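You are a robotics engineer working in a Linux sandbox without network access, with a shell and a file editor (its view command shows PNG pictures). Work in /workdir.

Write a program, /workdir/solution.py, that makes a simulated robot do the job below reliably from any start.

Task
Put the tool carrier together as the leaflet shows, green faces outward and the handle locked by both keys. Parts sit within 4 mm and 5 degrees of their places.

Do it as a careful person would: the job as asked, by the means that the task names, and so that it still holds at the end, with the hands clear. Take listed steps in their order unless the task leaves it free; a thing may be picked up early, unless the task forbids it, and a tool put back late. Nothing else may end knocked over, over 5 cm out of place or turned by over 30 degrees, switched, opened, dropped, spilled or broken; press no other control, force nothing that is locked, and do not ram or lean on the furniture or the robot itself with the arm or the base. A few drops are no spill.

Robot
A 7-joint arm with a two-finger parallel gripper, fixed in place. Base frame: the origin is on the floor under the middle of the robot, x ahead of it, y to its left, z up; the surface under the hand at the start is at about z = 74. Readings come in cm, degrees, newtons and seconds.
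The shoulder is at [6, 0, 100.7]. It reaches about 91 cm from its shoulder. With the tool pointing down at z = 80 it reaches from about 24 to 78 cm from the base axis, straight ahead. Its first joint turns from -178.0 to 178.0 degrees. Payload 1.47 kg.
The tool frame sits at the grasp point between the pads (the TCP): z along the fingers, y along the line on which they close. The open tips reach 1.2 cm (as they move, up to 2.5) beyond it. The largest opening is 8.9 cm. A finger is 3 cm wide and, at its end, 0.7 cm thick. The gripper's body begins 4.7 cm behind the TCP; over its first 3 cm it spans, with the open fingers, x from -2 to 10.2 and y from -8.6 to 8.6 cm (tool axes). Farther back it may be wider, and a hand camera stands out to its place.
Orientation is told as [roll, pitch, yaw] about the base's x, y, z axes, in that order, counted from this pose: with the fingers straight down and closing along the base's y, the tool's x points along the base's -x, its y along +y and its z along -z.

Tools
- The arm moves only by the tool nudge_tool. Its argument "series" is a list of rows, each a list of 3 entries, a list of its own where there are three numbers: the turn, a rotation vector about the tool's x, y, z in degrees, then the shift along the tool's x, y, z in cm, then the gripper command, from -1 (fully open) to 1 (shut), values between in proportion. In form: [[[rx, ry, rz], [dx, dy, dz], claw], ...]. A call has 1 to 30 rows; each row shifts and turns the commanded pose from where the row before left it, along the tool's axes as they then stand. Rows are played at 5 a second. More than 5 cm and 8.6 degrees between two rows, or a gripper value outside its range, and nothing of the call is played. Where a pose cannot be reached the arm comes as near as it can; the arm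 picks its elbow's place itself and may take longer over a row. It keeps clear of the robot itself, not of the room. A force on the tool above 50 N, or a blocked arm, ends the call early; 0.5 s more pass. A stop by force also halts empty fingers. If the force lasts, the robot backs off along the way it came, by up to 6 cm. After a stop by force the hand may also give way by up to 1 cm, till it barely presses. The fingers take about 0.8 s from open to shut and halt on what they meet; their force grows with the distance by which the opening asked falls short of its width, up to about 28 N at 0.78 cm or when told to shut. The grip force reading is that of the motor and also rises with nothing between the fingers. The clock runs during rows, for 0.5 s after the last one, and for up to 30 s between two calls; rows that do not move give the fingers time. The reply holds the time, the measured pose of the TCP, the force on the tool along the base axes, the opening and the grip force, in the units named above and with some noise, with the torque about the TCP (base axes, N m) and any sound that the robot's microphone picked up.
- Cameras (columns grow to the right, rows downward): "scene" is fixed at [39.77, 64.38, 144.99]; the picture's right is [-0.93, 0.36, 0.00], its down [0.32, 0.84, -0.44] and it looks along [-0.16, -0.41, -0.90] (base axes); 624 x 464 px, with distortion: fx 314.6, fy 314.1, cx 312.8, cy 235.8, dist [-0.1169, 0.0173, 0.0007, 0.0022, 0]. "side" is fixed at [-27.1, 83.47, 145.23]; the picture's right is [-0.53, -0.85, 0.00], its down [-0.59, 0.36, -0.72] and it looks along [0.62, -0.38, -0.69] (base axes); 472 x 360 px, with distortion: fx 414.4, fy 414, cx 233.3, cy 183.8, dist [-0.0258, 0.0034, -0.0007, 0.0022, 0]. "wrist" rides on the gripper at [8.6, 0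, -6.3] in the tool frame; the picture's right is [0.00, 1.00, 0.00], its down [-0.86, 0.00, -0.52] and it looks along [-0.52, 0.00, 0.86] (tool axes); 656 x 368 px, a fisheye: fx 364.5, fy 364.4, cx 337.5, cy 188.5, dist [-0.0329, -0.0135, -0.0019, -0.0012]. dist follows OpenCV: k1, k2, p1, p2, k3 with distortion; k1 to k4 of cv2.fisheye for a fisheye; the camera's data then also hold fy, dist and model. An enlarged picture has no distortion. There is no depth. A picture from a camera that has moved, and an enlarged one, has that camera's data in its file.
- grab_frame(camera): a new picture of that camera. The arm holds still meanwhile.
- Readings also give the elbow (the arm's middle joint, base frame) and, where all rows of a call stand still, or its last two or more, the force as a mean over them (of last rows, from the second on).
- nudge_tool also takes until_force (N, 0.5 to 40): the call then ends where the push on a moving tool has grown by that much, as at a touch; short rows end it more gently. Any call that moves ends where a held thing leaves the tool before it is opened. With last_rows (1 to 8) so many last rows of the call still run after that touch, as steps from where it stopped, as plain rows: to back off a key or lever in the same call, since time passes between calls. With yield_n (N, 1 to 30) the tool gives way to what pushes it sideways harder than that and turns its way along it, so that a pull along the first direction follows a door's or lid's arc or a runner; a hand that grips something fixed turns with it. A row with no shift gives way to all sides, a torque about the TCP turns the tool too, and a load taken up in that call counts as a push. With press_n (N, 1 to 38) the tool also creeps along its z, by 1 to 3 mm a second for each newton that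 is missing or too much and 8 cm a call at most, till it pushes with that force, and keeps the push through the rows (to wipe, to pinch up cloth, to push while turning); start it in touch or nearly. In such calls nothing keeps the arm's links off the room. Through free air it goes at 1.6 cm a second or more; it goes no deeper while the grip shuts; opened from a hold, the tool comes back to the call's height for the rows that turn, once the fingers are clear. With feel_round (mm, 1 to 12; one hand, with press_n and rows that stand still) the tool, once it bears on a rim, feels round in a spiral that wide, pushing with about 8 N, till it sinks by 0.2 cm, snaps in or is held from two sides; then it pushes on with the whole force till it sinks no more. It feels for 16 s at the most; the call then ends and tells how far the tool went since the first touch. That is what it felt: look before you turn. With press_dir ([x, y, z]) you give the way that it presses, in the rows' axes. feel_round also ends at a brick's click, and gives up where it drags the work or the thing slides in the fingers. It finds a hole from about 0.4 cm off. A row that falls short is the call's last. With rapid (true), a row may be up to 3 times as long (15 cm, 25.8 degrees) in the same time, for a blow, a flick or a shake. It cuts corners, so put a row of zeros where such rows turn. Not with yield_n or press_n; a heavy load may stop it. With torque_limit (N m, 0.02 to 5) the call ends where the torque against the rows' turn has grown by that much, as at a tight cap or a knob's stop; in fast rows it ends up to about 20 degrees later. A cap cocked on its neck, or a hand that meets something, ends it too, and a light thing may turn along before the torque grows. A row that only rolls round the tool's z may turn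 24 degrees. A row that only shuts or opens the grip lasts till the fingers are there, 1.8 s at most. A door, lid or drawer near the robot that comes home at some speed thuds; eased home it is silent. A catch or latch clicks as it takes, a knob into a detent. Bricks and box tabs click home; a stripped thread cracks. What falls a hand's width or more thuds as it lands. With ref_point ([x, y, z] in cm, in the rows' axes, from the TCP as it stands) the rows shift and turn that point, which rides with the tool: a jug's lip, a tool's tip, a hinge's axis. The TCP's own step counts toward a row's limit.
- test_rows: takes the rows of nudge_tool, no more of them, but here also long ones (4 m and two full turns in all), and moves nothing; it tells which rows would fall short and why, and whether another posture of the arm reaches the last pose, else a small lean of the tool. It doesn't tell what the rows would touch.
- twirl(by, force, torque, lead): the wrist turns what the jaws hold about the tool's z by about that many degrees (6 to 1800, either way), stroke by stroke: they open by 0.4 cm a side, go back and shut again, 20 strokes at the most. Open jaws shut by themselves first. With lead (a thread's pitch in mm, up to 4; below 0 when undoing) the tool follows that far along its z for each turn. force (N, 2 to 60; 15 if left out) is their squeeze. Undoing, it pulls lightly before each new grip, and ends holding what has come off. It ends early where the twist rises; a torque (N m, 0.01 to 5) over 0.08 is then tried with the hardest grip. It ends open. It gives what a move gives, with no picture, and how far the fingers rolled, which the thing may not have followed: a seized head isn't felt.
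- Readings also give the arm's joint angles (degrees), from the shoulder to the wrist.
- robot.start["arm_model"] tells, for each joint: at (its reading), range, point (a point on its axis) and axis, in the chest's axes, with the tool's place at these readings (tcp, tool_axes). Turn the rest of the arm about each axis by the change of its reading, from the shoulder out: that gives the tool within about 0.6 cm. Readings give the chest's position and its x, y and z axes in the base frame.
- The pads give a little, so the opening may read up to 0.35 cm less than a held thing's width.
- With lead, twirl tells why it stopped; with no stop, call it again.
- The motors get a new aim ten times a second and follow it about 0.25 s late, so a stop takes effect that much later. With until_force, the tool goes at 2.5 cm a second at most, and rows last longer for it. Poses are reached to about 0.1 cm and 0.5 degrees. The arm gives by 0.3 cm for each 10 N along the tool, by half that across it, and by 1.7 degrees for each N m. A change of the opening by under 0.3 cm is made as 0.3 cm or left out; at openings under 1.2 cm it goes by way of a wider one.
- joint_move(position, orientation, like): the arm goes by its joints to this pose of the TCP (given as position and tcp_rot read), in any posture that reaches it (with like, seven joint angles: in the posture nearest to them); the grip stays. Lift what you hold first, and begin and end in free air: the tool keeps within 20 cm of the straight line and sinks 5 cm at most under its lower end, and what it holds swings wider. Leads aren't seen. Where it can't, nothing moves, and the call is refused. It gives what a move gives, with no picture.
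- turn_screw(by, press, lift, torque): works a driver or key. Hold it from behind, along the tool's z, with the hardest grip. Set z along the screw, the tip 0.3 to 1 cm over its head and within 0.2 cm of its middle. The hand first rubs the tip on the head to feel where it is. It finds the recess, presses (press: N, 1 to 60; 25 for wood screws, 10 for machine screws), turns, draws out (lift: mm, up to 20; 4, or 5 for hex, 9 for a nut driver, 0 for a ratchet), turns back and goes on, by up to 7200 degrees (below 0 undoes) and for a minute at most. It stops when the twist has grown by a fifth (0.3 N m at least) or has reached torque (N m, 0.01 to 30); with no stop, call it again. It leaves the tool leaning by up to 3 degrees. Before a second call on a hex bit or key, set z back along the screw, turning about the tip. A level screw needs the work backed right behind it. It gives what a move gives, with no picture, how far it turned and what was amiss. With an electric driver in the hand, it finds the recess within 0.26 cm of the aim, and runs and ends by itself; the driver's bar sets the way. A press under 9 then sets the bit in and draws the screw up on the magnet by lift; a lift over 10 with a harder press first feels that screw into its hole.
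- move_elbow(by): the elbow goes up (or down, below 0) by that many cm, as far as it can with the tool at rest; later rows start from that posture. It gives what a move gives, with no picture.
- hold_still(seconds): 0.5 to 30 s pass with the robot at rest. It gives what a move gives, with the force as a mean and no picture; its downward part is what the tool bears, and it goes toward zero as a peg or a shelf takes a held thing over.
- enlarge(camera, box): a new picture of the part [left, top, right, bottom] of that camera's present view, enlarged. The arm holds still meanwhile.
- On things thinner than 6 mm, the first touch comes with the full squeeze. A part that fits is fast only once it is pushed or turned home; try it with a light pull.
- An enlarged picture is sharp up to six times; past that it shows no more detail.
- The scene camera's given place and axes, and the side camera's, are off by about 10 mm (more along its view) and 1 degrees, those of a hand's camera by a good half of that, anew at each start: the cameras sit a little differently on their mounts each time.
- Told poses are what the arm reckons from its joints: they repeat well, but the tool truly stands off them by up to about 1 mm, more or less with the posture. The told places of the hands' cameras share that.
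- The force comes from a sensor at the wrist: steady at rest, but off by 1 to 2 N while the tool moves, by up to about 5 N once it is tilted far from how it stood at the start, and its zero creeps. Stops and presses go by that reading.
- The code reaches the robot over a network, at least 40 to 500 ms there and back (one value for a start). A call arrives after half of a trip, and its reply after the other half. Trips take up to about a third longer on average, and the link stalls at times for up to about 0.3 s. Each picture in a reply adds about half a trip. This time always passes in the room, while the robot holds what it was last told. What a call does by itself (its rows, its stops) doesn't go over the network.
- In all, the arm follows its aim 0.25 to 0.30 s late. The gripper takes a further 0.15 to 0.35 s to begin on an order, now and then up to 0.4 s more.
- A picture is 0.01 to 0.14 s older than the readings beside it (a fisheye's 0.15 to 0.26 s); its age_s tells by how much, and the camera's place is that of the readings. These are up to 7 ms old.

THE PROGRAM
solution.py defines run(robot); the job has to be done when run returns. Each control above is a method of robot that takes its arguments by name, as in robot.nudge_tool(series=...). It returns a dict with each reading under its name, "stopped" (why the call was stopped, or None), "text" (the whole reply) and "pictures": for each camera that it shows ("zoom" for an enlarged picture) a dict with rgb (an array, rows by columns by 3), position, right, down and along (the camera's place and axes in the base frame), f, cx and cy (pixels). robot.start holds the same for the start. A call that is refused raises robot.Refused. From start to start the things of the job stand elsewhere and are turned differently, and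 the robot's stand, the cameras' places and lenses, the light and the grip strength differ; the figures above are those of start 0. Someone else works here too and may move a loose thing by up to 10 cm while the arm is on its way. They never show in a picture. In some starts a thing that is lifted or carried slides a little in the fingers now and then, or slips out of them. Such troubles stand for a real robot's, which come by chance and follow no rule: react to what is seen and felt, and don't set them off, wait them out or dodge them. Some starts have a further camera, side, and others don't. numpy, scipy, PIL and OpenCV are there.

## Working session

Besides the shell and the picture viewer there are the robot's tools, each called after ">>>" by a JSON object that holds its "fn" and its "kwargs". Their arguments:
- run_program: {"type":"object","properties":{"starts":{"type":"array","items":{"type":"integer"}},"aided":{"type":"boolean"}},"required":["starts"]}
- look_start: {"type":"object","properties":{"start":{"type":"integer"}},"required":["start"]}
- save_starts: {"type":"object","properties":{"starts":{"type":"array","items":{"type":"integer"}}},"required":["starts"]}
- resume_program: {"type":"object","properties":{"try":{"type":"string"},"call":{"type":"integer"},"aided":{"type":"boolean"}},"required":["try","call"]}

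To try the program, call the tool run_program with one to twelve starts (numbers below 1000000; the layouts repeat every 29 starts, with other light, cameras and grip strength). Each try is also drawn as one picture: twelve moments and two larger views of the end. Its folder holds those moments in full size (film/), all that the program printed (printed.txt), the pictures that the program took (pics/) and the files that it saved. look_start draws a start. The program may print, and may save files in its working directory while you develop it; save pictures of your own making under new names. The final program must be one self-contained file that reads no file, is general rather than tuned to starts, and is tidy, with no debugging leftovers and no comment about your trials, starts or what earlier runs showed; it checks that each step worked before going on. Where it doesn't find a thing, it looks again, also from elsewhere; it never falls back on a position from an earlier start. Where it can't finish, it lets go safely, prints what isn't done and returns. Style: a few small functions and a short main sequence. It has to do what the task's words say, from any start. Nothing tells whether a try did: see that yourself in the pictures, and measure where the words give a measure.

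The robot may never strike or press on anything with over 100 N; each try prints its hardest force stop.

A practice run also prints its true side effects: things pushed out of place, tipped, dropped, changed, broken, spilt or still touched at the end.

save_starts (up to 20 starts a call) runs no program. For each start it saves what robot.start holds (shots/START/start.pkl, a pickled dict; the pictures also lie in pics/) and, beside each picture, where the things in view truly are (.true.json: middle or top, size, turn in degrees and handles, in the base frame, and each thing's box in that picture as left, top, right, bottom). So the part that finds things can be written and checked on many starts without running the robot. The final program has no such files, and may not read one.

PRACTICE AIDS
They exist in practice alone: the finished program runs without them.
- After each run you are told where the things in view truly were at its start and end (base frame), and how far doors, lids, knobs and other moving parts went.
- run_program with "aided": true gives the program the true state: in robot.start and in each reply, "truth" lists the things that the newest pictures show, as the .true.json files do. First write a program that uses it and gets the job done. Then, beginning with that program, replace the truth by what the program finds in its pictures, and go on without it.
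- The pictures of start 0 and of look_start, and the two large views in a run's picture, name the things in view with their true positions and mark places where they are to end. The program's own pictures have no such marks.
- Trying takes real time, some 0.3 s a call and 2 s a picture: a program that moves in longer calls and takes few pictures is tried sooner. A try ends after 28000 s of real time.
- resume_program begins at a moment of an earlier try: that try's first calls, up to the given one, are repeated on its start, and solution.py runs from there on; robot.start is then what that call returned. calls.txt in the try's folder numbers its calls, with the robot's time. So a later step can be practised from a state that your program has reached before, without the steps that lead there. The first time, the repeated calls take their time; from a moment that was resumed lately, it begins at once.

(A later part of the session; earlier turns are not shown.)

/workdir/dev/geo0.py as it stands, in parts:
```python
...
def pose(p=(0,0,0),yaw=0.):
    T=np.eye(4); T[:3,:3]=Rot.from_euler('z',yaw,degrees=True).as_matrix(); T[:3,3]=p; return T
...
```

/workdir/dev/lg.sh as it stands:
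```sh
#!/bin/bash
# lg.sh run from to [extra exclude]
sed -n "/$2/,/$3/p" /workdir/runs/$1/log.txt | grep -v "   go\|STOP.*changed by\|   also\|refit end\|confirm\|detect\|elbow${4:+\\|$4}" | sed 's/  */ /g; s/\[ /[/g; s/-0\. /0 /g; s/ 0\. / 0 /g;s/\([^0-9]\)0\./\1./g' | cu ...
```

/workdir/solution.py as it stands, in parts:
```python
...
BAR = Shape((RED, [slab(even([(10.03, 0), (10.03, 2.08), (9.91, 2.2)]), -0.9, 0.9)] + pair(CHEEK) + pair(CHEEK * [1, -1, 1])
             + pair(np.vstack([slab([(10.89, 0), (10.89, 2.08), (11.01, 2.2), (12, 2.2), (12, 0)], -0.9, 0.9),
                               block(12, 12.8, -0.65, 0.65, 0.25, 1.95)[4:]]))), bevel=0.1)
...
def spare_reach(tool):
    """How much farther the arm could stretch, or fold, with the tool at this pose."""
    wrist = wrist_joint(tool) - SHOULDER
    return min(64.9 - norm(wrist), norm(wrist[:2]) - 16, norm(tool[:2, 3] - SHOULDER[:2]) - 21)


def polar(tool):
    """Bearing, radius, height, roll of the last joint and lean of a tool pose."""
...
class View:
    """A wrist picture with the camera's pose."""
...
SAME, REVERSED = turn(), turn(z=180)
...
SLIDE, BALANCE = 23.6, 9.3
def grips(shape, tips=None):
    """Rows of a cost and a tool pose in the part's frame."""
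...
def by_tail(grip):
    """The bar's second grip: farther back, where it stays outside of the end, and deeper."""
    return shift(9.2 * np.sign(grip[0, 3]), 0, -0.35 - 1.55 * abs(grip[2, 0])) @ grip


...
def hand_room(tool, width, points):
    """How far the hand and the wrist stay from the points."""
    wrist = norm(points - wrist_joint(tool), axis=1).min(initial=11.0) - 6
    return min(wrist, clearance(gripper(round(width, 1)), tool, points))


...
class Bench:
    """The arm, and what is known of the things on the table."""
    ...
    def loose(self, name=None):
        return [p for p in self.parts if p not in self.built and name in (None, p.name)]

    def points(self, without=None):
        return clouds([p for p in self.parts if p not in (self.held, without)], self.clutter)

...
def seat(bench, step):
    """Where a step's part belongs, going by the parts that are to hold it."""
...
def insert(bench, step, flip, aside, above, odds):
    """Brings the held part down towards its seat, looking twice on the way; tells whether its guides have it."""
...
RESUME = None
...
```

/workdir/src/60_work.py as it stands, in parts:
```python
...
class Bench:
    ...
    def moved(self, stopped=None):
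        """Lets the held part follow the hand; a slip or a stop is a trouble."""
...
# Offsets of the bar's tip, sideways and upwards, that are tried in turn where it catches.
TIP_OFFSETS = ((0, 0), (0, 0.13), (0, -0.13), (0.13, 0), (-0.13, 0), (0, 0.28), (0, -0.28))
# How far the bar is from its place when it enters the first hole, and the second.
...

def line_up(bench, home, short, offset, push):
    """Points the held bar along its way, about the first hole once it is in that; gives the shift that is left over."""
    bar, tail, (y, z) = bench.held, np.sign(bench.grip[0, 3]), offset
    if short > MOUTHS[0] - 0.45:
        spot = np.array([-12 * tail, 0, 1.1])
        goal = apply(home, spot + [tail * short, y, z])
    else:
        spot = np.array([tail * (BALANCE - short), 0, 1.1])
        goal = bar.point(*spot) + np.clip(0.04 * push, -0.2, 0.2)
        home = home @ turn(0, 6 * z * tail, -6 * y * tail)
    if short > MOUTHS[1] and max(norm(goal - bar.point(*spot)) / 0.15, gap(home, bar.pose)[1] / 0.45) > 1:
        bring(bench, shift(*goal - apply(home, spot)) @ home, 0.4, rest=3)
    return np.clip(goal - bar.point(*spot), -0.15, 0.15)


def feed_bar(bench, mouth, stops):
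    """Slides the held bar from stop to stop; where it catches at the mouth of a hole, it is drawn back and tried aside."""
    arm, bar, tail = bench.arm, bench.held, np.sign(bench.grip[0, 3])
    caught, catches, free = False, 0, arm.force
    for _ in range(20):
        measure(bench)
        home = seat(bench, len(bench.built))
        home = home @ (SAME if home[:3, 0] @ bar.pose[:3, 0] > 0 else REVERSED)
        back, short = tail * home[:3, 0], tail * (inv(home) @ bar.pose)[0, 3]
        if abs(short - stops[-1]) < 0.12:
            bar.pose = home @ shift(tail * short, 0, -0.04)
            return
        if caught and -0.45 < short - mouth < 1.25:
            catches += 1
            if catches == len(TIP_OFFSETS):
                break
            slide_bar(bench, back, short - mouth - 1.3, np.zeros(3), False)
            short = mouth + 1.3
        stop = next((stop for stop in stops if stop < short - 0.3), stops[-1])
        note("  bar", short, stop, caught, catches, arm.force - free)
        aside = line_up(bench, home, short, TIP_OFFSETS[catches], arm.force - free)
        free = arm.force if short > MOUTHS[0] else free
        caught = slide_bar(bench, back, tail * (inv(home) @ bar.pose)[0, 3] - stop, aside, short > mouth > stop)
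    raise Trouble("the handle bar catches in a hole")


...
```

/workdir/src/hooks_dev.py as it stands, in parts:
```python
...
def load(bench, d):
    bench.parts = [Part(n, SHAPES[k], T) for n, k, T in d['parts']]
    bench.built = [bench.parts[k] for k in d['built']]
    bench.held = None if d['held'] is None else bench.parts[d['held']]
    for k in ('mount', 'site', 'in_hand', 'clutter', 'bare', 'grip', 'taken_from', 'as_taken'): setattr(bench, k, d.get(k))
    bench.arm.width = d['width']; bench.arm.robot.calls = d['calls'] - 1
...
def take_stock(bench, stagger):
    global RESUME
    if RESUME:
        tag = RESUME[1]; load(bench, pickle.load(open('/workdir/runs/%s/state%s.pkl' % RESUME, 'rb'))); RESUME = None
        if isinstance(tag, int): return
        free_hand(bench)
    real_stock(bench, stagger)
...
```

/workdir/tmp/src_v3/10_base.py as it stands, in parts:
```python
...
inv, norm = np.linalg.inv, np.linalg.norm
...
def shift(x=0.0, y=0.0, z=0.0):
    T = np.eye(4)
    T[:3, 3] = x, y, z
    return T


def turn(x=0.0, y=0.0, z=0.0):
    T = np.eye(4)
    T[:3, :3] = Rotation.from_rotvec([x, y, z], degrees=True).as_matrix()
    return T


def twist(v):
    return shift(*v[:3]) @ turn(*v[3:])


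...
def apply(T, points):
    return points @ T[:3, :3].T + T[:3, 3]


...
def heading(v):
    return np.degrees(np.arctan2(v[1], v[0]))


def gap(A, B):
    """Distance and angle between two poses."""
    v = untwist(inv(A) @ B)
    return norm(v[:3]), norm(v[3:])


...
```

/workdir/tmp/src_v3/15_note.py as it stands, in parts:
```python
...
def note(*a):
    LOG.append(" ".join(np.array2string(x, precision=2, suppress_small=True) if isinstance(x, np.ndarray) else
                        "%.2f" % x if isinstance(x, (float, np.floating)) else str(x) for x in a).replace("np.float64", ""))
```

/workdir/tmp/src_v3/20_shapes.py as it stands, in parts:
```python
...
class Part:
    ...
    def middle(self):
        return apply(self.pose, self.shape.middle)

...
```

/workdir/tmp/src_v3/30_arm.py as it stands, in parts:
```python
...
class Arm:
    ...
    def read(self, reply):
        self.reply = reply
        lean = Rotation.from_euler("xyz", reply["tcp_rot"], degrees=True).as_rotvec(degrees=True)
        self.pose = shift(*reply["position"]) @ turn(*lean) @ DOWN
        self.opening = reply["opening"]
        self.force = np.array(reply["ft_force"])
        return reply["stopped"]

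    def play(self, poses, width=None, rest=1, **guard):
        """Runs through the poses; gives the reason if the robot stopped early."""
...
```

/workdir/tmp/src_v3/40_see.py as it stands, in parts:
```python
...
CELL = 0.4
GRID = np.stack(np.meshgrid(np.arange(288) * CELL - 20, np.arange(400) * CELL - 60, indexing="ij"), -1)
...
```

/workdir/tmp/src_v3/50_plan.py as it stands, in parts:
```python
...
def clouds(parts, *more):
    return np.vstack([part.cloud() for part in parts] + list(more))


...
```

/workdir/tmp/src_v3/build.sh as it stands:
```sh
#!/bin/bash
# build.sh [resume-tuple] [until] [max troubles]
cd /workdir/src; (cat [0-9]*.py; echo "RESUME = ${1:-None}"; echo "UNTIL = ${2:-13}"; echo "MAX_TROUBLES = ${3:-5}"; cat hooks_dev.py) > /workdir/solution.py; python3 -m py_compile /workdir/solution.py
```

```bash
cd /workdir; for r in 8 10 12; do echo "#### $r"; dev/lg.sh 029_start$r "== state 10" "TROUBLE" "measure\|sight" | awk '/TROUBLE/{print;exit}{print}' | sed 's/truth handle bar/T/' | cut -c1-100; done
```

```text
#### 8
== state 10 call 301 time 650.10 cpu 41
pick handle bar 11.44 [-4.49 0 3.13] 45.00 3.80 0 [89.46 73.8 77.14 -48.62 -33.76 -29.75]
 grip 1.79 [-1.2 .3 -.1]
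 T [-.17 .11 -.03] tilt 0 z [-.01 .04]
 bar 23.67 21.30 False 0 [. 0 .]
 slide 2.37 [-.07 -.02 .01] force .06 [-.2 -.1 .3] [-.02, -.08, -.12] False
 T [-.19 .14 .02] tilt 0 z [-.05 -.01]
 bar 21.26 15.00 False 0 [-.2 -.1 .3]
 slide 6.26 [-.01 0 .01] force -.06 [.2 .1 -.1] [-.03, -.07, -.1] False
 T [-.24 .07 -.03] tilt 0 z [-.01 .04]
 bar 14.91 9.30 False 0 [. 0 .2]
 slide 5.61 [. 0 .01] force .12 [.1 -.1 .1] [-.03, -.09, -.12] False
 T [-.18 .06 -.05] tilt 0 z [-.03 .03]
 bar 9.14 9.30 False 0 [.1 -.1 .3]
 slide -.16 [. 0 .01] force -.20 [-.5 .1 0 ] [-.05, -.11, -.14] False
 T [-.24 .11 -.02] tilt 0 z [. .06]
 grip 1.79 [-.7 -.3 0 ]
 T [.01 .18 .03] tilt 0 z [-.07 .02]
 bar 9.52 4.70 False 0 [. 0 .]
 slide 4.82 [. 0 .] force -.24 [-.2 .2 .1] [-.08, -.11, -.11] False
 T [.05 .14 .07] tilt 0 z [.01 .14]
 bar 4.66 2.70 False 0 [-.2 .2 .1]
 slide 1.96 [-.01 .01 0 ] force 1.12 [.2 -1.1 .1] [-.06, -.11, -.09] True
 T [.04 .2 .04] tilt 0 z [-.05 .13]
 slide -1.49 [. 0 .] force -1.00 [-.1 1. .1] [-.09, -.1, -.12] False
 bar 4.70 2.70 True 1 [-.1 .1 .3]
 slide 2.04 [0 -.02 -.01] force .37 [-.1 -.4 .5] [-.12, -.12, -.12] True
 T [.07 .12 -.03] tilt 1 z [-.04 .08]
 slide -.83 [. 0 .] force -.49 [-.5 .4 -.1] [-.05, -.12, -.12] False
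 bar 4.70 2.70 True 2 [-.8 .1 .5]
 slide 2.14 [-.05 .06 .03] force 1.08 [. -1.1 -.7] [.02, -.09, -.1] True
 T [.09 .21 .08] tilt 0 z [.16 -.1 ]
 slide -1.40 [. 0 .] force -1.47 [-.5 1.4 .2] [.02, -.08, -.12] False
 bar 4.70 2.70 True 3 [-.6 .4 .4]
 slide 2.06 [-.04 .08 0 ] force -.16 [.2 .2 -1.4] [-.11, -.1, -.17] True
 T [.08 .16 .11] tilt 1 z [.06 .25]
 slide -1.20 [. 0 .] force -.69 [-.5 .6 0 ] [-.08, -.12, -.13] False
 bar 4.70 2.70 True 4 [-.2 .2 .5]
 slide 2.05 [-.04 .03 .02] force .06 [.3 0 . ] [.02, -.08, -.15] True
 T [. .08 .1 ] tilt 1 z [.04 .27]
 slide -.32 [. 0 .] force -.31 [.9 .5 0 ] [-.02, -.09, -.23] False
 bar 4.70 2.70 True 5 [1.2 .7 .4]
 slide 2.00 [-.01 .03 0 ] force 1.08 [-.5 -1.2 .2] [-.05, -.14, -.18] True
 T [.05 .18 .09] tilt 3 z [-.06 .35]
 slide -.82 [. 0 .] force -.96 [.6 1.1 -.4] [-.06, -.05, -.09] False
 bar 4.70 2.70 True 6 [.3 0 . ]
 slide 2.08 [-.01 -.01 .01] force 1.65 [.4 -1.6 -.3] [.08, -.03, -.04] True
 T [.11 .12 .16] tilt 0 z [.38 -.07]
TROUBLE 10 the handle bar catches in a hole
#### 10
== state 10 call 305 time 678.70 cpu 46
pick handle bar .10 [-4.33 0 3.18] 40.00 3.80 0 [37.97 62.81 77.22 -25.51 -17.22 -36.1 ]
 grip 1.81 [-.3 .3 -.1]
 T [.24 .17 -.05] tilt 0 z [-.03 -.07]
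 bar 23.55 21.30 False 0 [. 0 .]
 slide 2.24 [0 .01 0 ] force .13 [-.3 .1 -.3] [-.09, -.02, -.02] False
 T [.16 .12 -.03] tilt 0 z [-.01 -.05]
 bar 21.31 15.00 False 0 [-.3 .1 -.3]
 slide 6.31 [-.01 0 -.01] force .07 [.3 .1 0 ] [-.08, -.04, .04] False
 T [.24 .12 -.1 ] tilt 0 z [-.07 -.12]
 bar 14.95 9.30 False 0 [. .2 -.3]
 slide 5.65 [. .01 -.01] force -.08 [-.2 -.1 .5] [-.1, -.04, .04] False
 T [.22 .12 -.02] tilt 0 z [-.08 -.07]
 grip 1.81 [-.3 .5 -.1]
 T [.24 .17 -.03] tilt 0 z [-.12 -.05]
 bar 9.36 4.70 False 0 [. 0 .]
 slide 4.66 [. 0 .] force .19 [.1 .2 -.2] [-.05, -.01, .02] False
 T [.22 .18 .02] tilt 0 z [-.04 -.01]
 bar 4.70 2.70 False 0 [.1 .2 -.2]
 slide 2.00 [. .01 -.01] force -.06 [-.4 -.1 0 ] [-.01, -.03, .03] True
 T [.27 .2 -.08] tilt 0 z [-.07 .01]
 slide -1.35 [. 0 .] force -.22 [.2 -.2 -.2] [-.02, -.02, .01] False
 bar 4.70 2.70 True 1 [-.1 -.1 -.4]
 slide 2.10 [-.02 0 -.01] force .71 [-.1 .7 0 ] [-.01, -.03, .04] True
 T [.24 .14 -.13] tilt 1 z [-.07 -.18]
 slide -1.39 [. 0 .] force -.30 [. -.3 .2] [-.06, -.02, .02] False
 bar 4.70 2.70 True 2 [-.1 .1 -.2]
 slide 2.14 [0 .01 -.01] force .69 [.1 .7 -.1] [-.09, -.04, .04] True
 T [.2 .1 -.09] tilt 1 z [-.23 -.05]
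 slide -.68 [. 0 .] force -.79 [-.1 -.8 .1] [-.08, -.04, .04] False
 bar 4.70 2.70 True 3 [-.1 -.2 -.3]
 slide 2.06 [0 -.08 .01] force 1.10 [-.1 1.1 -.4] [-.08, -.04, .01] True
 T [.23 .08 -.12] tilt 0 z [-.21 -.04]
 slide -1.37 [. 0 .] force -1.02 [.3 -1. .5] [-.11, -.01, .01] False
 bar 4.70 2.70 True 4 [. .2 -.3]
 slide 2.07 [-.03 -.02 .01] force 1.32 [-.3 1.3 -1.7] [-.07, .0, .02] True
 T [.22 .15 -.07] tilt 0 z [-.15 -.08]
 slide -1.37 [. 0 .] force -.79 [-.1 -.8 -.1] [-.06, -.02, .03] False
 bar 4.70 2.70 True 5 [. 0 -.4]
 slide 2.04 [. -.05 -.01] force .42 [-.2 .4 -.9] [-.12, -.04, .03] True
 T [.21 .18 -.1 ] tilt 2 z [-.09 -.01]
 slide -.17 [. 0 .] force -.02 [.2 0 -.1] [-.13, -.04, .04] False
 bar 4.70 2.70 True 6 [.2 -.3 -.1]
 slide 2.23 [-.01 -.06 -.02] force -.19 [-.1 -.2 -1.1] [-.06, -.03, .05] True
 T [.23 .15 -.05] tilt 1 z [0 .]
TROUBLE 10 the handle bar catches in a hole
#### 12
== state 10 call 288 time 667.00 cpu 43
pick handle bar 13.62 [2.7 0 2.78] .00 3.80 -8 [81.99 73.24 76.77 145.9 0 0 ]
 grip 1.78 [.2 .7 .7]
 T [-.11 -.02 .16] tilt 0 z [.16 .15]
 bar 23.62 21.30 False 0 [. 0 .]
 slide 2.27 [.02 -.05 .04] force -.11 [-.3 -.1 -.7] [-.1, -.1, .02] False
 T [-.06 -.03 .13] tilt 0 z [.17 .1 ]
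 bar 21.35 15.00 False 0 [-.3 -.1 -.7]
 slide 6.35 [-.01 0 -.03] force .18 [.4 .1 .8] [-.04, .03, .03] False
 T [-.14 -.02 .09] tilt 0 z [.09 .08]
 bar 14.86 9.30 False 0 [.1 0 .1]
 slide 5.56 [. 0 .] force .11 [-.2 -.3 0 ] [-.01, .0, .04] False
 T [-.11 .02 .1 ] tilt 0 z [.11 .08]
 grip 1.78 [. .2 .1]
 T [-.06 -.01 .12] tilt 0 z [.05 .09]
 bar 9.17 4.70 False 0 [. 0 .]
 slide 4.47 [. 0 .] force -.15 [-.6 -.3 -.1] [-.05, -.05, .06] False
 T [-.03 -.04 .13] tilt 0 z [.05 .21]
 bar 4.71 2.70 False 0 [-.6 -.3 -.1]
 slide 2.01 [-.02 -.01 0 ] force 1.38 [1.2 -.8 0 ] [-.02, -.02, .06] True
 T [-.11 -.06 .12] tilt 0 z [.03 .21]
 slide -1.45 [. 0 .] force -.87 [-.4 .8 -.2] [-.02, -.04, .02] False
 bar 4.70 2.70 True 1 [.2 -.3 -.3]
 slide 2.02 [-.02 .02 -.02] force 1.23 [.6 -1.1 -.2] [.01, .01, .05] True
 T [-.08 -.13 .17] tilt 1 z [. .33]
 slide -.76 [. 0 .] force -1.39 [-.6 1.3 .3] [-.1, -.07, .04] False
 bar 4.70 2.70 True 2 [-.1 -.1 .1]
 slide 2.09 [.01 .03 .01] force -.37 [-.1 .4 -.1] [-.09, -.04, .04] True
 T [-.1 -.07 .24] tilt 0 z [.29 .09]
 slide -.42 [. 0 .] force .25 [-.1 -.4 0 ] [-.05, -.08, .02] False
 bar 4.70 2.70 True 3 [-.2 -.3 -.2]
 slide 2.02 [-.04 -.01 -.05] force -.32 [.1 .5 .1] [-.02, -.02, .01] True
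 T [-.06 -.1 .16] tilt 1 z [-.03 .36]
 slide -.22 [. 0 .] force -.07 [.5 .5 1.2] [.05, .05, -.03] False
 bar 4.70 2.70 True 4 [.3 .6 1.4]
 slide 2.06 [-.08 .03 .04] force .37 [.1 -.4 0 ] [-.1, -.1, -.05] True
 T [-.07 -.09 .14] tilt 1 z [.05 .23]
 slide -1.37 [. 0 .] force .21 [.7 .3 -.1] [-.04, -.02, .02] False
 bar 4.70 2.70 True 5 [.2 -.3 -.2]
 slide 2.10 [.02 -.02 -.02] force .95 [.4 -.9 -.6] [.01, -.03, .02] True
 T [-.05 -.08 .17] tilt 2 z [.02 .33]
 slide -.84 [. 0 .] force -1.12 [-.3 1.2 -.5] [-.06, -.06, .04] False
 bar 4.70 2.70 True 6 [. -.1 -.4]
 slide 2.16 [-.03 -.02 .02] force 1.00 [.6 -.8 .2] [.02, -.04, .03] True
 T [-.14 -.03 .3 ] tilt 0 z [.5 -.01]
TROUBLE 10 the handle bar catches in a hole
```

```bash
cd /workdir; python3 - <<'E'
p='/workdir/src/60_work.py'; s=open(p).read()
s=s.replace('''TIP_OFFSETS = ((0, 0), (0, 0.13), (0, -0.13), (0.13, 0), (-0.13, 0), (0, 0.28), (0, -0.28))''','''TIP_OFFSETS = ((0, 0), (0, 0.15), (0, -0.15), (0, 0.3), (0, -0.3))''')
s=s.replace('''def line_up(''','''def wobble_bar(bench, back, length):
    """Eases the held bar on by this length while its tip wanders round in the mouth of a hole."""
    pivot = shift(*bench.held.middle() + 6 * back) @ turn(z=heading(back))
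    moves = [twist([-length * t, 0, 0, 0, 0.9 * np.sin(6 * np.pi * t), 0.9 * np.sin(8 * np.pi * t)]) for t in np.arange(1, 28) / 27]
    stopped = bench.arm.play([pivot @ move @ inv(pivot) @ bench.arm.pose for move in moves], rest=3, until_force=7)
    bench.moved()
    note("  wobble", length, bench.arm.force, bool(stopped))


def line_up(''')
s=s.replace('''            if catches == len(TIP_OFFSETS):
                break
''','''            if catches == 2 * len(TIP_OFFSETS):
                break
            if catches % 2:
                wobble_bar(bench, back, short - mouth + 1)
                continue
''')
s=s.replace('TIP_OFFSETS[catches]','TIP_OFFSETS[catches // 2]').replace("for _ in range(20):\n        measure","for _ in range(24):\n        measure")
open(p,'w').write(s)
p='/workdir/src/hooks_dev.py'; s=open(p).read()
s=s.replace('''        tag = RESUME[1]; load(bench, pickle.load(open('/workdir/runs/%s/state%s.pkl' % RESUME, 'rb'))); RESUME = None
        if isinstance(tag, int): return
''','''        import glob
        f = min(glob.glob('/workdir/runs/%s/state%s.pkl' % RESUME), key=lambda f: sum(gap(pickle.load(open(f, 'rb'))['tool'], bench.arm.pose)))
        note('resume', f); load(bench, pickle.load(open(f, 'rb'))); RESUME = None
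        if 'stateT' not in f: return
''')
open(p,'w').write(s)
E
src/build.sh "('029*',10)" 11 1; grep -h "== state 10" runs/029_start{8,10,11,12}/log.txt
```

```text
== state 10 call 301 time 650.10 cpu 41
== state 10 call 401 time 863.50 cpu 53
== state 10 call 486 time 1026.30 cpu 62
== state 10 call 305 time 678.70 cpu 46
== state 10 call 405 time 889.00 cpu 57
== state 10 call 488 time 1066.70 cpu 68
== state 10 call 292 time 712.40 cpu 33
== state 10 call 378 time 913.60 cpu 40
== state 10 call 463 time 1116.60 cpu 47
== state 10 call 288 time 667.00 cpu 43
== state 10 call 388 time 883.20 cpu 53
== state 10 call 478 time 1058.00 cpu 64
```

>>> {"fn": "resume_program", "kwargs": {"try": "029_start10", "call": 304, "aided": true}}

```text
start 10: the program ran to its end; ended at 766 s after 40 calls; force stops 0; side effects: none; picture: runs/030_start10/film.png
truly, at the start (base frame, cm): carrier end middle [55.3, 20.0, 81.5], turned -84.0 degrees; carrier end middle [55.5, -22.0, 81.5], turned -164.0 degrees; floor slat middle [56.5, 3.5, 74.7], turned 18.0 degrees; floor slat middle [42.2, -17.1, 74.7], turned -22.0 degrees; floor slat middle [38.6, -31.6, 74.7], turned 172.0 degrees; carrier side middle [48.8, 28.5, 77.2], turned -7.0 degrees; carrier divider middle [33.4, 9.0, 76.4], turned 24.0 degrees; handle key middle [36.9, 0.9, 77.3], turned 24.0 degrees; carrier side middle [46.7, 33.5, 77.2], turned 180.0 degrees; carrier divider middle [37.8, 10.9, 76.4], turned 24.0 degrees; handle key middle [41.3, 2.8, 77.3], turned 24.0 degrees; bit holder middle [59.2, -5.6, 74.8], turned -27.0 degrees; handle bar middle [59.9, 39.5, 75.1], turned 12.0 degrees; slotted stand middle [36.6, 7.7, 74.9], turned -66.0 degrees
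truly, at the end (base frame, cm): carrier end middle [55.3, 12.4, 81.5], turned -85.0 degrees; carrier end middle [56.9, -4.8, 81.5], turned 95.0 degrees; floor slat middle [59.0, 4.1, 75.9], turned 95.0 degrees; floor slat middle [53.0, 3.6, 75.9], turned 95.0 degrees; floor slat middle [56.0, 3.8, 75.9], turned 95.0 degrees; carrier side middle [61.3, 4.3, 77.2], turned 95.0 degrees; carrier divider middle [56.4, 0.4, 78.5], turned -85.0 degrees; handle key middle [36.9, 0.9, 77.3], turned 24.0 degrees; carrier side middle [50.9, 3.3, 77.2], turned -85.0 degrees; carrier divider middle [55.8, 7.2, 78.5], turned 95.0 degrees; handle key middle [41.3, 2.8, 77.3], turned 24.0 degrees; bit holder middle [56.1, 3.8, 80.0], turned -85.0 degrees; handle bar middle [56.2, 3.7, 86.8], turned -85.0 degrees; slotted stand middle [36.6, 7.7, 74.9], turned -66.0 degrees; carrier leaflet middle [81.9, 8.4, 87.3], turned -85.0 degrees; soccer ball middle [73.1, -34.1, 84.2], turned -84.0 degrees
truly, parts that move: third grey pliers jaw turns from 0 (shut) to 28 (open) degrees: 13.1 at the start, 13.1 to 13.1 on the way, 13.1 at the end
```

>>> {"fn": "resume_program", "kwargs": {"try": "029_start12", "call": 287, "aided": true}}

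```text
start 12: the program ran to its end; ended at 681 s after 5 calls; force stops 0; side effects: none; picture: runs/031_start12/film.png
truly, at the start (base frame, cm): carrier end middle [32.0, 56.3, 81.5], turned -41.0 degrees; carrier end middle [63.8, 29.9, 81.5], turned -132.0 degrees; floor slat middle [47.0, 23.3, 74.7], turned -139.0 degrees; floor slat middle [40.1, 48.9, 74.7], turned 5.0 degrees; floor slat middle [54.4, 17.6, 74.7], turned 41.0 degrees; carrier side middle [23.9, 63.1, 77.2], turned 46.0 degrees; carrier divider middle [27.5, 37.7, 76.4], turned 49.0 degrees; handle key middle [34.1, 31.9, 77.3], turned 49.0 degrees; carrier side middle [17.7, 65.5, 77.2], turned -129.0 degrees; carrier divider middle [30.7, 41.3, 76.4], turned 49.0 degrees; handle key middle [37.3, 35.5, 77.3], turned 49.0 degrees; bit holder middle [56.0, 10.6, 74.8], turned -146.0 degrees; handle bar middle [14.4, 70.5, 75.1], turned 48.0 degrees; slotted stand middle [30.9, 37.9, 74.9], turned -41.0 degrees
truly, at the end (base frame, cm): carrier end middle [52.1, 39.9, 81.5], turned 129.0 degrees; carrier end middle [41.2, 53.3, 81.5], turned -51.0 degrees; floor slat middle [44.3, 44.7, 75.9], turned -51.0 degrees; floor slat middle [46.6, 46.6, 75.9], turned 129.0 degrees; floor slat middle [49.0, 48.5, 75.9], turned -51.0 degrees; carrier side middle [42.6, 43.2, 77.2], turned -51.0 degrees; carrier divider middle [44.5, 49.2, 78.5], turned 130.0 degrees; handle key middle [34.1, 31.9, 77.3], turned 48.0 degrees; carrier side middle [50.7, 49.9, 77.2], turned 129.0 degrees; carrier divider middle [48.8, 44.0, 78.5], turned 130.0 degrees; handle key middle [37.3, 35.5, 77.3], turned 48.0 degrees; bit holder middle [46.6, 46.7, 80.0], turned 130.0 degrees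; handle bar middle [14.4, 70.5, 75.1], turned 48.0 degrees; slotted stand middle [30.9, 38.0, 74.9], turned -42.0 degrees; carrier leaflet middle [58.9, 70.7, 87.3], turned -47.0 degrees
Step 11: stopped in row 6: the force on the tool changed by as much as was asked; the commanded pose now lies on the row's line, as far along as the tool got.
```

```bash
cd /workdir; for r in $(ls runs | tail -2); do echo "#### $r"; dev/lg.sh $r "resume" "zzz" "sight" | sed 's/truth handle bar/T/; s/measure.*carrier/M/' | cut -c1-100 | tail -n +14; done
```

```text
#### 030_start10
 T [.25 .12 -.12] tilt 0 z [-.11 -.04]
 bar 15.08 9.30 False 0 [.1 0 . ]
 slide 5.78 [. 0 .] force .33 [-.3 .3 -.4] [-.07, -.02, .02] False
 M [-.03 0 0 0 -.02 -.04] #5
 T [.19 .11 -.03] tilt 0 z [-.03 -.03]
 grip 1.81 [-.3 .6 -.2]
 M [.02 -.03 0 0 0 .06] #7
 T [.23 .13 -.03] tilt 0 z [-.12 -.04]
 bar 9.25 4.70 False 0 [. 0 .]
 slide 4.55 [. 0 .] force .01 [-.1 0 -.3] [-.05, -.02, .03] False
 M [.02 .01 -.01 -.01 0 -.03] #8
 T [.25 .08 .02] tilt 0 z [-.04 -.01]
 bar 4.64 2.70 False 0 [-.1 0 -.3]
 slide 1.94 [0 0 -.01] force 1.10 [. 1.1 .2] [-.09, -.03, .04] True
 M [-.03 0 .02 -.01 -.01 0 ] #9
 T [.21 .07 -.06] tilt 0 z [-.05 .03]
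 wobble .93 [-.6 .3 -.3] False
 M [-.02 .01 -.02 0 .01 .01] #10
 T [.21 .06 .04] tilt 0 z [.1 .09]
 bar 2.44 1.30 True 1 [-.3 -.3 -.1]
 slide 1.14 [-.01 -.01 0 ] force -.01 [.1 0 -.1] [-.04, -.04, .06] False
 M [.01 0 0 0 . -.01] #11
 T [.25 .09 .08] tilt 0 z [.04 .03]
 bar 1.37 .00 False 1 [-.2 -.3 -.2]
 slide 1.37 [-.01 -.01 -.01] force -.01 [.1 0 .1] [-.03, -.02, .04] False
 M [.01 0 0 0 0 .03] #12
 T [.22 .15 .08] tilt 0 z [.02 .03]
 refit handle bar 4 8 4.80 9.60 [. 0 .02 0 .07 -.01] 
 inspect handle bar .86 moved [.15 0 .01 -.09 .01 .12] off [-.14 -.04 -.03 .09 -.01 .18] #13
== state 11 call 344 time 766.20 cpu 8
#### 031_start12
```

```bash
cd /workdir; cat runs/031_start12/log.txt | cut -c1-200; grep -A8 "== state 10 call 288" runs/029_start12/log.txt | cut -c1-200; grep -h "^pick" runs/029_start*/log.txt | awk '{c=($2=="handle"||$2=="bit")?$4:$3; if (c>3) print}' | cut -c1-150
```

```text
resume /workdir/runs/029_start12/state10.pkl
== state 10 call 287 time 667.00 cpu 1
pick handle bar 13.62 [2.7  0.   2.78] 0.00 3.80 -8 [ 81.99  73.24  76.77 145.9    0.    -0.  ]
  sight handle bar 0.89 [-0.02 -0.08  0.    0.   -0.   -0.02] #1
   go [-0.03 -0.07 -0.04  0.   -0.08 -0.13] [-0.1 -0.3 -0.2] 
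   STOP 292 stopped in row 6: the force on the tool changed by as much as was asked; the commanded pos
   go [-0.03 -0.06  0.02  0.1  -0.08 -0.13] [0.1 0.1 0.4] stopped in row 6: the force on the tool changed by as much a
TROUBLE 10 stopped in row 6: the force on the tool changed by as much as was asked; the com
== state T1 call 292 time 681.10 cpu 1
== state 10 call 288 time 667.00 cpu 43
pick handle bar 13.62 [2.7  0.   2.78] 0.00 3.80 -8 [ 81.99  73.24  76.77 145.9    0.    -0.  ]
  sight handle bar 0.89 [ 0.05 -0.07  0.    0.   -0.   -0.04] #43
   go [-0.03 -0.03  0.    0.1  -0.13  0.24] [ 0.  -0.1  0.3] 
   go [-0.05 -0.01 -0.    0.1  -0.13  0.24] [-0.1  0.   0.1] 
  grip 1.78 [0.2 0.7 0.7]
   go [ 0.02  0.06  0.03  0.   -0.01  0.1 ] [-0.1  0.1 -0.4] 
   refit end 4 8 4 8 [-0. -0. -0. -0.  0. -0.] 
  measure 0.66 [ 0.    0.03  0.   -0.    0.01 -0.01] carrier [-0. -0. -0.  0.  0.  0.] #44
pick handle bar 13.62 [2.7  0.   2.78] 0.00 3.80 -8 [ 81.99  73.24  76.77 145.9    0.    -0.  ]
pick handle bar 11.57 [-4.49  0.    3.13] 45.00 3.80 0 [ 83.21  63.54  77.12 -40.09 -28.97 -34.43]
pick handle bar 11.44 [-4.49  0.    3.13] 45.00 3.80 0 [ 89.46  73.8   77.14 -48.62 -33.76 -29.75]
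```

```bash
cd /workdir; cat > dev/ld.py <<'E'
import sys,pickle; sys.path.insert(0,'/workdir')
from solution import *
import solution as S
class Dummy: pass
def bench_from(path):
    d=pickle.load(open(path,'rb'))
    b=Bench.__new__(Bench); b.arm=Dummy(); b.arm.robot=Dummy(); S.load(b,d); b.arm.pose=d['tool']; b.arm.opening=d['width']
    if b.clutter is None: b.clutter=np.zeros((0,3))
    return b,d
def unpack(p,mount):
    T=p['told']; rgb=cv2.imdecode(p['jpg'],1)
    return View(dict(rgb=rgb,f=p['f'],cx=p['c'][0],cy=p['c'][1],position=T[:3,3],right=T[:3,0],down=T[:3,1],along=T[:3,2]),p['opening'],mount)
np.set_printoptions(precision=2,suppress=True,linewidth=150)
E
cat > tmp/q.py <<'E'
import sys; sys.path.insert(0,'/workdir/dev')
from ld import *
for r in (8,12):
    b,d=bench_from(f'runs/029_start{r}/state10.pkl')
    bar=b.loose('handle bar')[0]; pts=b.points(bar); place=seat(b,10)
    for cost,grip in grips(BAR):
        t=bar.pose@grip
        row=[cost,spare_reach(t),polar(t)[3],hand_room(t,2.7,pts)]
        for flip in (SAME,REVERSED):
            for tool in (shift(SLIDE*np.sign(grip[0,3]))@grip,by_tail(grip)):
                T=place@flip@tool; row+=[spare_reach(T),hand_room(T,2.3,pts)]
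        print(np.array(row))
E
python3 tmp/q.py
```

```text
[  0.   -20.61 136.13  -0.72 -14.89   2.19  -4.4    0.54   9.74   5.    14.17   0.56]
[  0.     7.18 -48.52  -0.37   9.74   5.    14.17   0.56 -14.89   2.19  -4.4    0.54]
[  0.15 -22.32 136.21  -0.72 -16.3    1.94  -5.6    0.72   9.16   5.    13.99   0.73]
[  0.15   7.82 -48.62  -0.37   9.16   5.    13.99   0.73 -16.3    1.94  -5.6    0.72]
[  0.3  -17.05 135.95  -0.57 -11.91   2.52  -1.9    0.51  10.87   5.    14.33   0.51]
[  0.3    5.48 -48.31  -0.39  10.87   5.    14.33   0.51 -11.91   2.52  -1.9    0.51]
[  0.6  -13.39 135.75  -0.42  -8.76   2.47   0.66   0.51  11.89   5.    14.23   0.52]
[  0.6    3.25 -48.08  -0.56  11.89   5.    14.23   0.52  -8.76   2.47   0.66   0.51]
[  0.9   -9.75 135.54  -0.58  -5.53   2.37   3.22   0.33  12.77   5.    13.88   0.33]
[  0.9    0.56 -47.84  -0.71  12.77   5.    13.88   0.33  -5.53   2.37   3.22   0.33]
[  1.2   -6.24 135.31  -0.64  -2.33   2.25   5.7    0.32  13.47   5.    13.29   0.34]
[  1.2   -2.5  -47.59  -0.7   13.47   5.    13.29   0.34  -2.33   2.25   5.7    0.32]
[  0.   -17.15 146.61  -0.54   1.93   0.82   8.05   0.55 -10.5    5.    -1.32   0.53]
[  0.    15.39 -37.44  -0.49 -10.5    5.    -1.32   0.53   1.93   0.82   8.05   0.55]
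[  0.15 -19.07 146.67  -0.54   1.13   0.88   7.6    0.72 -11.71   5.    -2.28   0.7 ]
[  0.15  16.17 -37.52  -0.59 -11.71   5.    -2.28   0.7    1.13   0.88   7.6    0.72]
[  0.3  -13.14 146.45  -0.52   3.55   0.78   8.84   0.47  -7.94   5.     0.64   0.47]
[  0.3   13.31 -37.25  -0.43  -7.94   5.     0.64   0.47   3.55   0.78   8.84   0.47]
[  0.6   -8.98 146.28  -0.63   5.15   1.18   9.46   0.48  -5.26   5.     2.61   0.47]
[  0.6   10.59 -37.05  -0.59  -5.26   5.     2.61   0.47   5.15   1.18   9.46   0.48]
[  0.9   -4.81 146.1   -0.63   6.68   1.08   9.89   0.3   -2.56   5.     4.5    0.29]
[  0.9    7.33 -36.84  -0.67  -2.56   5.     4.5    0.29   6.68   1.08   9.89   0.3 ]
[  1.2   -0.75 145.9   -0.6    8.07   1.08  10.11   0.31   0.09   5.     6.27   0.3 ]
[  1.2    3.66 -36.62  -0.66   0.09   5.     6.27   0.3    8.07   1.08  10.11   0.31]
```

```bash
cd /workdir; cat > tmp/q.py <<'E'
import sys; sys.path.insert(0,'/workdir/dev')
from ld import *
import glob
for r in (8,12,14):
    b,d=bench_from(f'runs/029_start{r}/state10.pkl')
    bar=b.loose('handle bar')[0]
    q=apply(inv(bar.pose),b.clutter); print(q[(abs(q[:,0])<14)&(abs(q[:,1])<5)])
ims=[]
for r in (8,12,14):
    b,d=bench_from(f'runs/029_start{r}/state0.pkl')
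    im=np.zeros((288*2,400*2,3),np.uint8); im[:]=cv2.resize((np.clip(b.bare,0,5)*20).astype(np.uint8),(800,576))[...,None]
    def px(p): return tuple((((p[:2]-GRID[0,0])/CELL*2).astype(int))[::-1].tolist())
    for p in clouds(b.parts): cv2.circle(im,px(p),0,(0,255,0),-1)
    for p in b.clutter: cv2.circle(im,px(p),1,(0,0,255) if p[2]<76.01 and p[2]>75.99 else (255,0,0),-1)
    ims.append(im[60:,250:])
cv2.imwrite('tmp/m.png',np.hstack(ims))
E
python3 tmp/q.py
```

```text
[[-13.55   2.81   2.  ]
 [-13.29   3.11   2.  ]
 [-13.25   2.55   2.  ]
 [-12.98   2.85   2.  ]
 [-12.16   3.19   2.  ]
 [-11.85   2.93   2.  ]
 [-11.03   3.27   2.  ]
 [-10.73   3.01   2.  ]
 [ -9.9    3.36   2.  ]
 [ -9.86   2.79   2.  ]
 [ -9.6    3.1    2.  ]
 [ -8.73   2.87   2.  ]
 [ -8.21   3.48   2.  ]
 [ -7.64   3.52   2.  ]
 [ -7.34   3.26   2.  ]
 [ -6.52   3.6    2.  ]
 [ -6.21   3.34   2.  ]
 [ -5.39   3.68   2.  ]
 [ -5.08   3.42   2.  ]
 [ -4.26   3.77   2.  ]
 [ -3.96   3.5    2.  ]
 [ -2.83   3.59   2.  ]
 [ -2.57   3.89   2.  ]
 [ -2.     3.93   2.  ]
 [ -1.7    3.67   2.  ]
 [ -0.87   4.01   1.99]
 [ -0.57   3.75   1.99]
 [  0.25   4.09   1.99]
 [ -6.77  -4.64   2.  ]
 [ -5.98  -3.73   2.  ]
 [ -5.72  -3.43   2.  ]
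 [ -4.9   -3.09   2.  ]
 [ -4.37  -2.48   2.  ]
 [  0.56   3.83   1.99]
 [  1.38   4.18   1.99]
 [ -4.85  -3.65   2.  ]
 [ -4.59  -3.35   2.  ]
 [ -4.07  -2.74   2.  ]
 [ -3.55  -2.14   2.  ]
 [  1.69   3.91   1.99]
 [ -2.68  -2.36   2.  ]
 [ -1.85  -2.01   2.  ]
 [  2.81   4.     1.99]
 [  3.08   4.3    1.99]
 [  3.64   4.34   1.99]
 [ -3.91  -5.     2.  ]
 [ -1.55  -2.28   2.  ]
 [ -1.29  -1.97   2.  ]
 [  3.94   4.08   1.99]
 [  4.77   4.42   1.99]
 [ -2.78  -4.92   2.  ]
 [ -0.68  -2.5    2.  ]
 [  0.14  -2.15   2.  ]
 [  5.07   4.16   1.99]
 [  5.9    4.5    1.99]
 [ -1.65  -4.84   2.  ]
 [  0.44  -2.41   2.  ]
 [  1.27  -2.07   2.  ]
 [  6.2    4.24   1.99]
 [  1.57  -2.33   2.  ]
 [  2.4   -1.99   2.  ]
 [  1.47  -4.89   2.  ]
 [  2.7   -2.25   2.  ]
 [  2.04  -4.85   2.  ]
 [  2.56  -4.25   2.  ]
 [  3.08  -3.64   2.  ]
 [  4.13  -2.43   2.  ]
 [  4.39  -2.13   2.  ]
 [  2.86  -4.51   2.  ]
 [  3.39  -3.9    2.  ]
 [  3.91  -3.3    2.  ]
 [  4.7   -2.39   2.  ]
 [  4.96  -2.09   2.  ]
 [  5.04  -3.22   2.  ]
 [  5.3   -2.91   2.  ]
 [  5.82  -2.31   2.  ]
 [  6.09  -2.01   2.  ]
 [  5.91  -3.44   2.  ]
 [  6.17  -3.13   2.  ]
 [  6.69  -2.53   2.  ]]
[[-8.68 -1.92  2.01]
 [-8.38 -1.65  2.01]
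 [-8.41 -2.22  2.01]
 [-8.11 -1.95  2.01]
 [-6.42 -2.03  2.01]
 [-6.12 -1.77  2.01]
 [-6.15 -2.33  2.01]
 [-5.85 -2.06  2.01]
 [-4.99 -1.82  2.01]
 [-5.02 -2.39  2.01]
 [-4.72 -2.12  2.01]
 [-4.13 -1.58  2.01]
 [-4.19 -2.71  2.01]
 [-3.59 -2.18  2.01]
 [-3.   -1.64  2.01]
 [-1.87 -1.7   2.01]
 [-2.19 -2.53  2.01]
 [-1.6  -1.99  2.01]
 [-1.63 -2.56  2.01]
 [-1.33 -2.29  2.01]
 [-0.74 -1.75  2.01]
 [-0.5  -2.62  2.01]
 [-0.2  -2.35  2.01]
 [ 0.69 -1.54  2.01]
 [ 1.25 -1.57  2.01]
 [ 0.93 -2.41  2.01]
 [ 1.22 -2.14  2.01]
 [ 1.52 -1.87  2.01]
 [ 2.38 -1.63  2.01]
 [ 2.06 -2.46  2.01]
 [ 2.65 -1.93  2.01]
 [ 3.51 -1.69  2.01]
 [ 3.48 -2.25  2.01]
 [ 3.78 -1.98  2.01]
 [ 4.64 -1.74  2.01]
 [ 4.61 -2.31  2.01]
 [ 4.91 -2.04  2.01]]
[[-8.51 -2.66  2.01]
 [-8.22 -2.93  2.01]
 [-7.67 -2.35  2.01]
 [-6.83 -2.04  2.01]
 [-7.63 -3.48  2.01]
 [-6.81 -2.61  2.01]
 [-6.54 -2.31  2.01]
 [-5.7  -2.    2.01]
 [-4.86 -1.69  2.01]
 [-6.76 -4.3   2.01]
 [-4.57 -1.97  2.01]
 [-6.46 -4.58  2.01]
 [-5.63 -4.26  2.01]
 [-4.   -1.95  2.01]
 [-3.73 -1.66  2.01]
 [-5.33 -4.54  2.01]
 [-4.5  -4.23  2.01]
 [-3.15 -2.2   2.01]
 [-2.31 -1.89  2.01]
 [-4.2  -4.5   2.01]
 [-3.36 -4.19  2.01]
 [-2.82 -3.61  2.01]
 [-2.02 -2.17  2.01]
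 [-1.18 -1.86  2.01]
 [-3.07 -4.46  2.01]
 [-2.53 -3.88  2.01]
 [-1.69 -3.57  2.01]
 [-0.89 -2.13  2.01]
 [-0.05 -1.82  2.01]
 [-1.67 -4.14  2.01]
 [-1.4  -3.84  2.01]
 [-0.56 -3.53  2.01]
 [ 0.25 -2.09  2.01]
 [ 1.08 -1.78  2.01]
 [-0.26 -3.81  2.01]
 [ 0.57 -3.5   2.01]
 [ 1.38 -2.05  2.01]
 [ 2.22 -1.74  2.01]
 [ 0.87 -3.77  2.01]
 [ 1.41 -3.19  2.01]
 [ 2.51 -2.02  2.01]
 [ 3.35 -1.71  2.01]
 [ 2.27 -3.44  2.01]
 [ 2.54 -3.15  2.01]
 [ 3.38 -2.84  2.01]
 [ 3.64 -1.98  2.01]
 [ 4.48 -1.67  2.01]
 [ 3.67 -3.11  2.01]
 [ 4.51 -2.8   2.01]
 [ 4.77 -1.94  2.01]
 [ 5.61 -1.63  2.01]
 [ 4.81 -3.07  2.01]
 [ 5.35 -2.49  2.01]
 [ 5.9  -1.91  2.01]
 [ 6.21 -2.75  2.01]
 [ 6.48 -2.45  2.01]
 [ 7.6  -1.85  2.01]
 [ 7.61 -2.42  2.01]
 [ 7.89 -2.12  2.01]]
```

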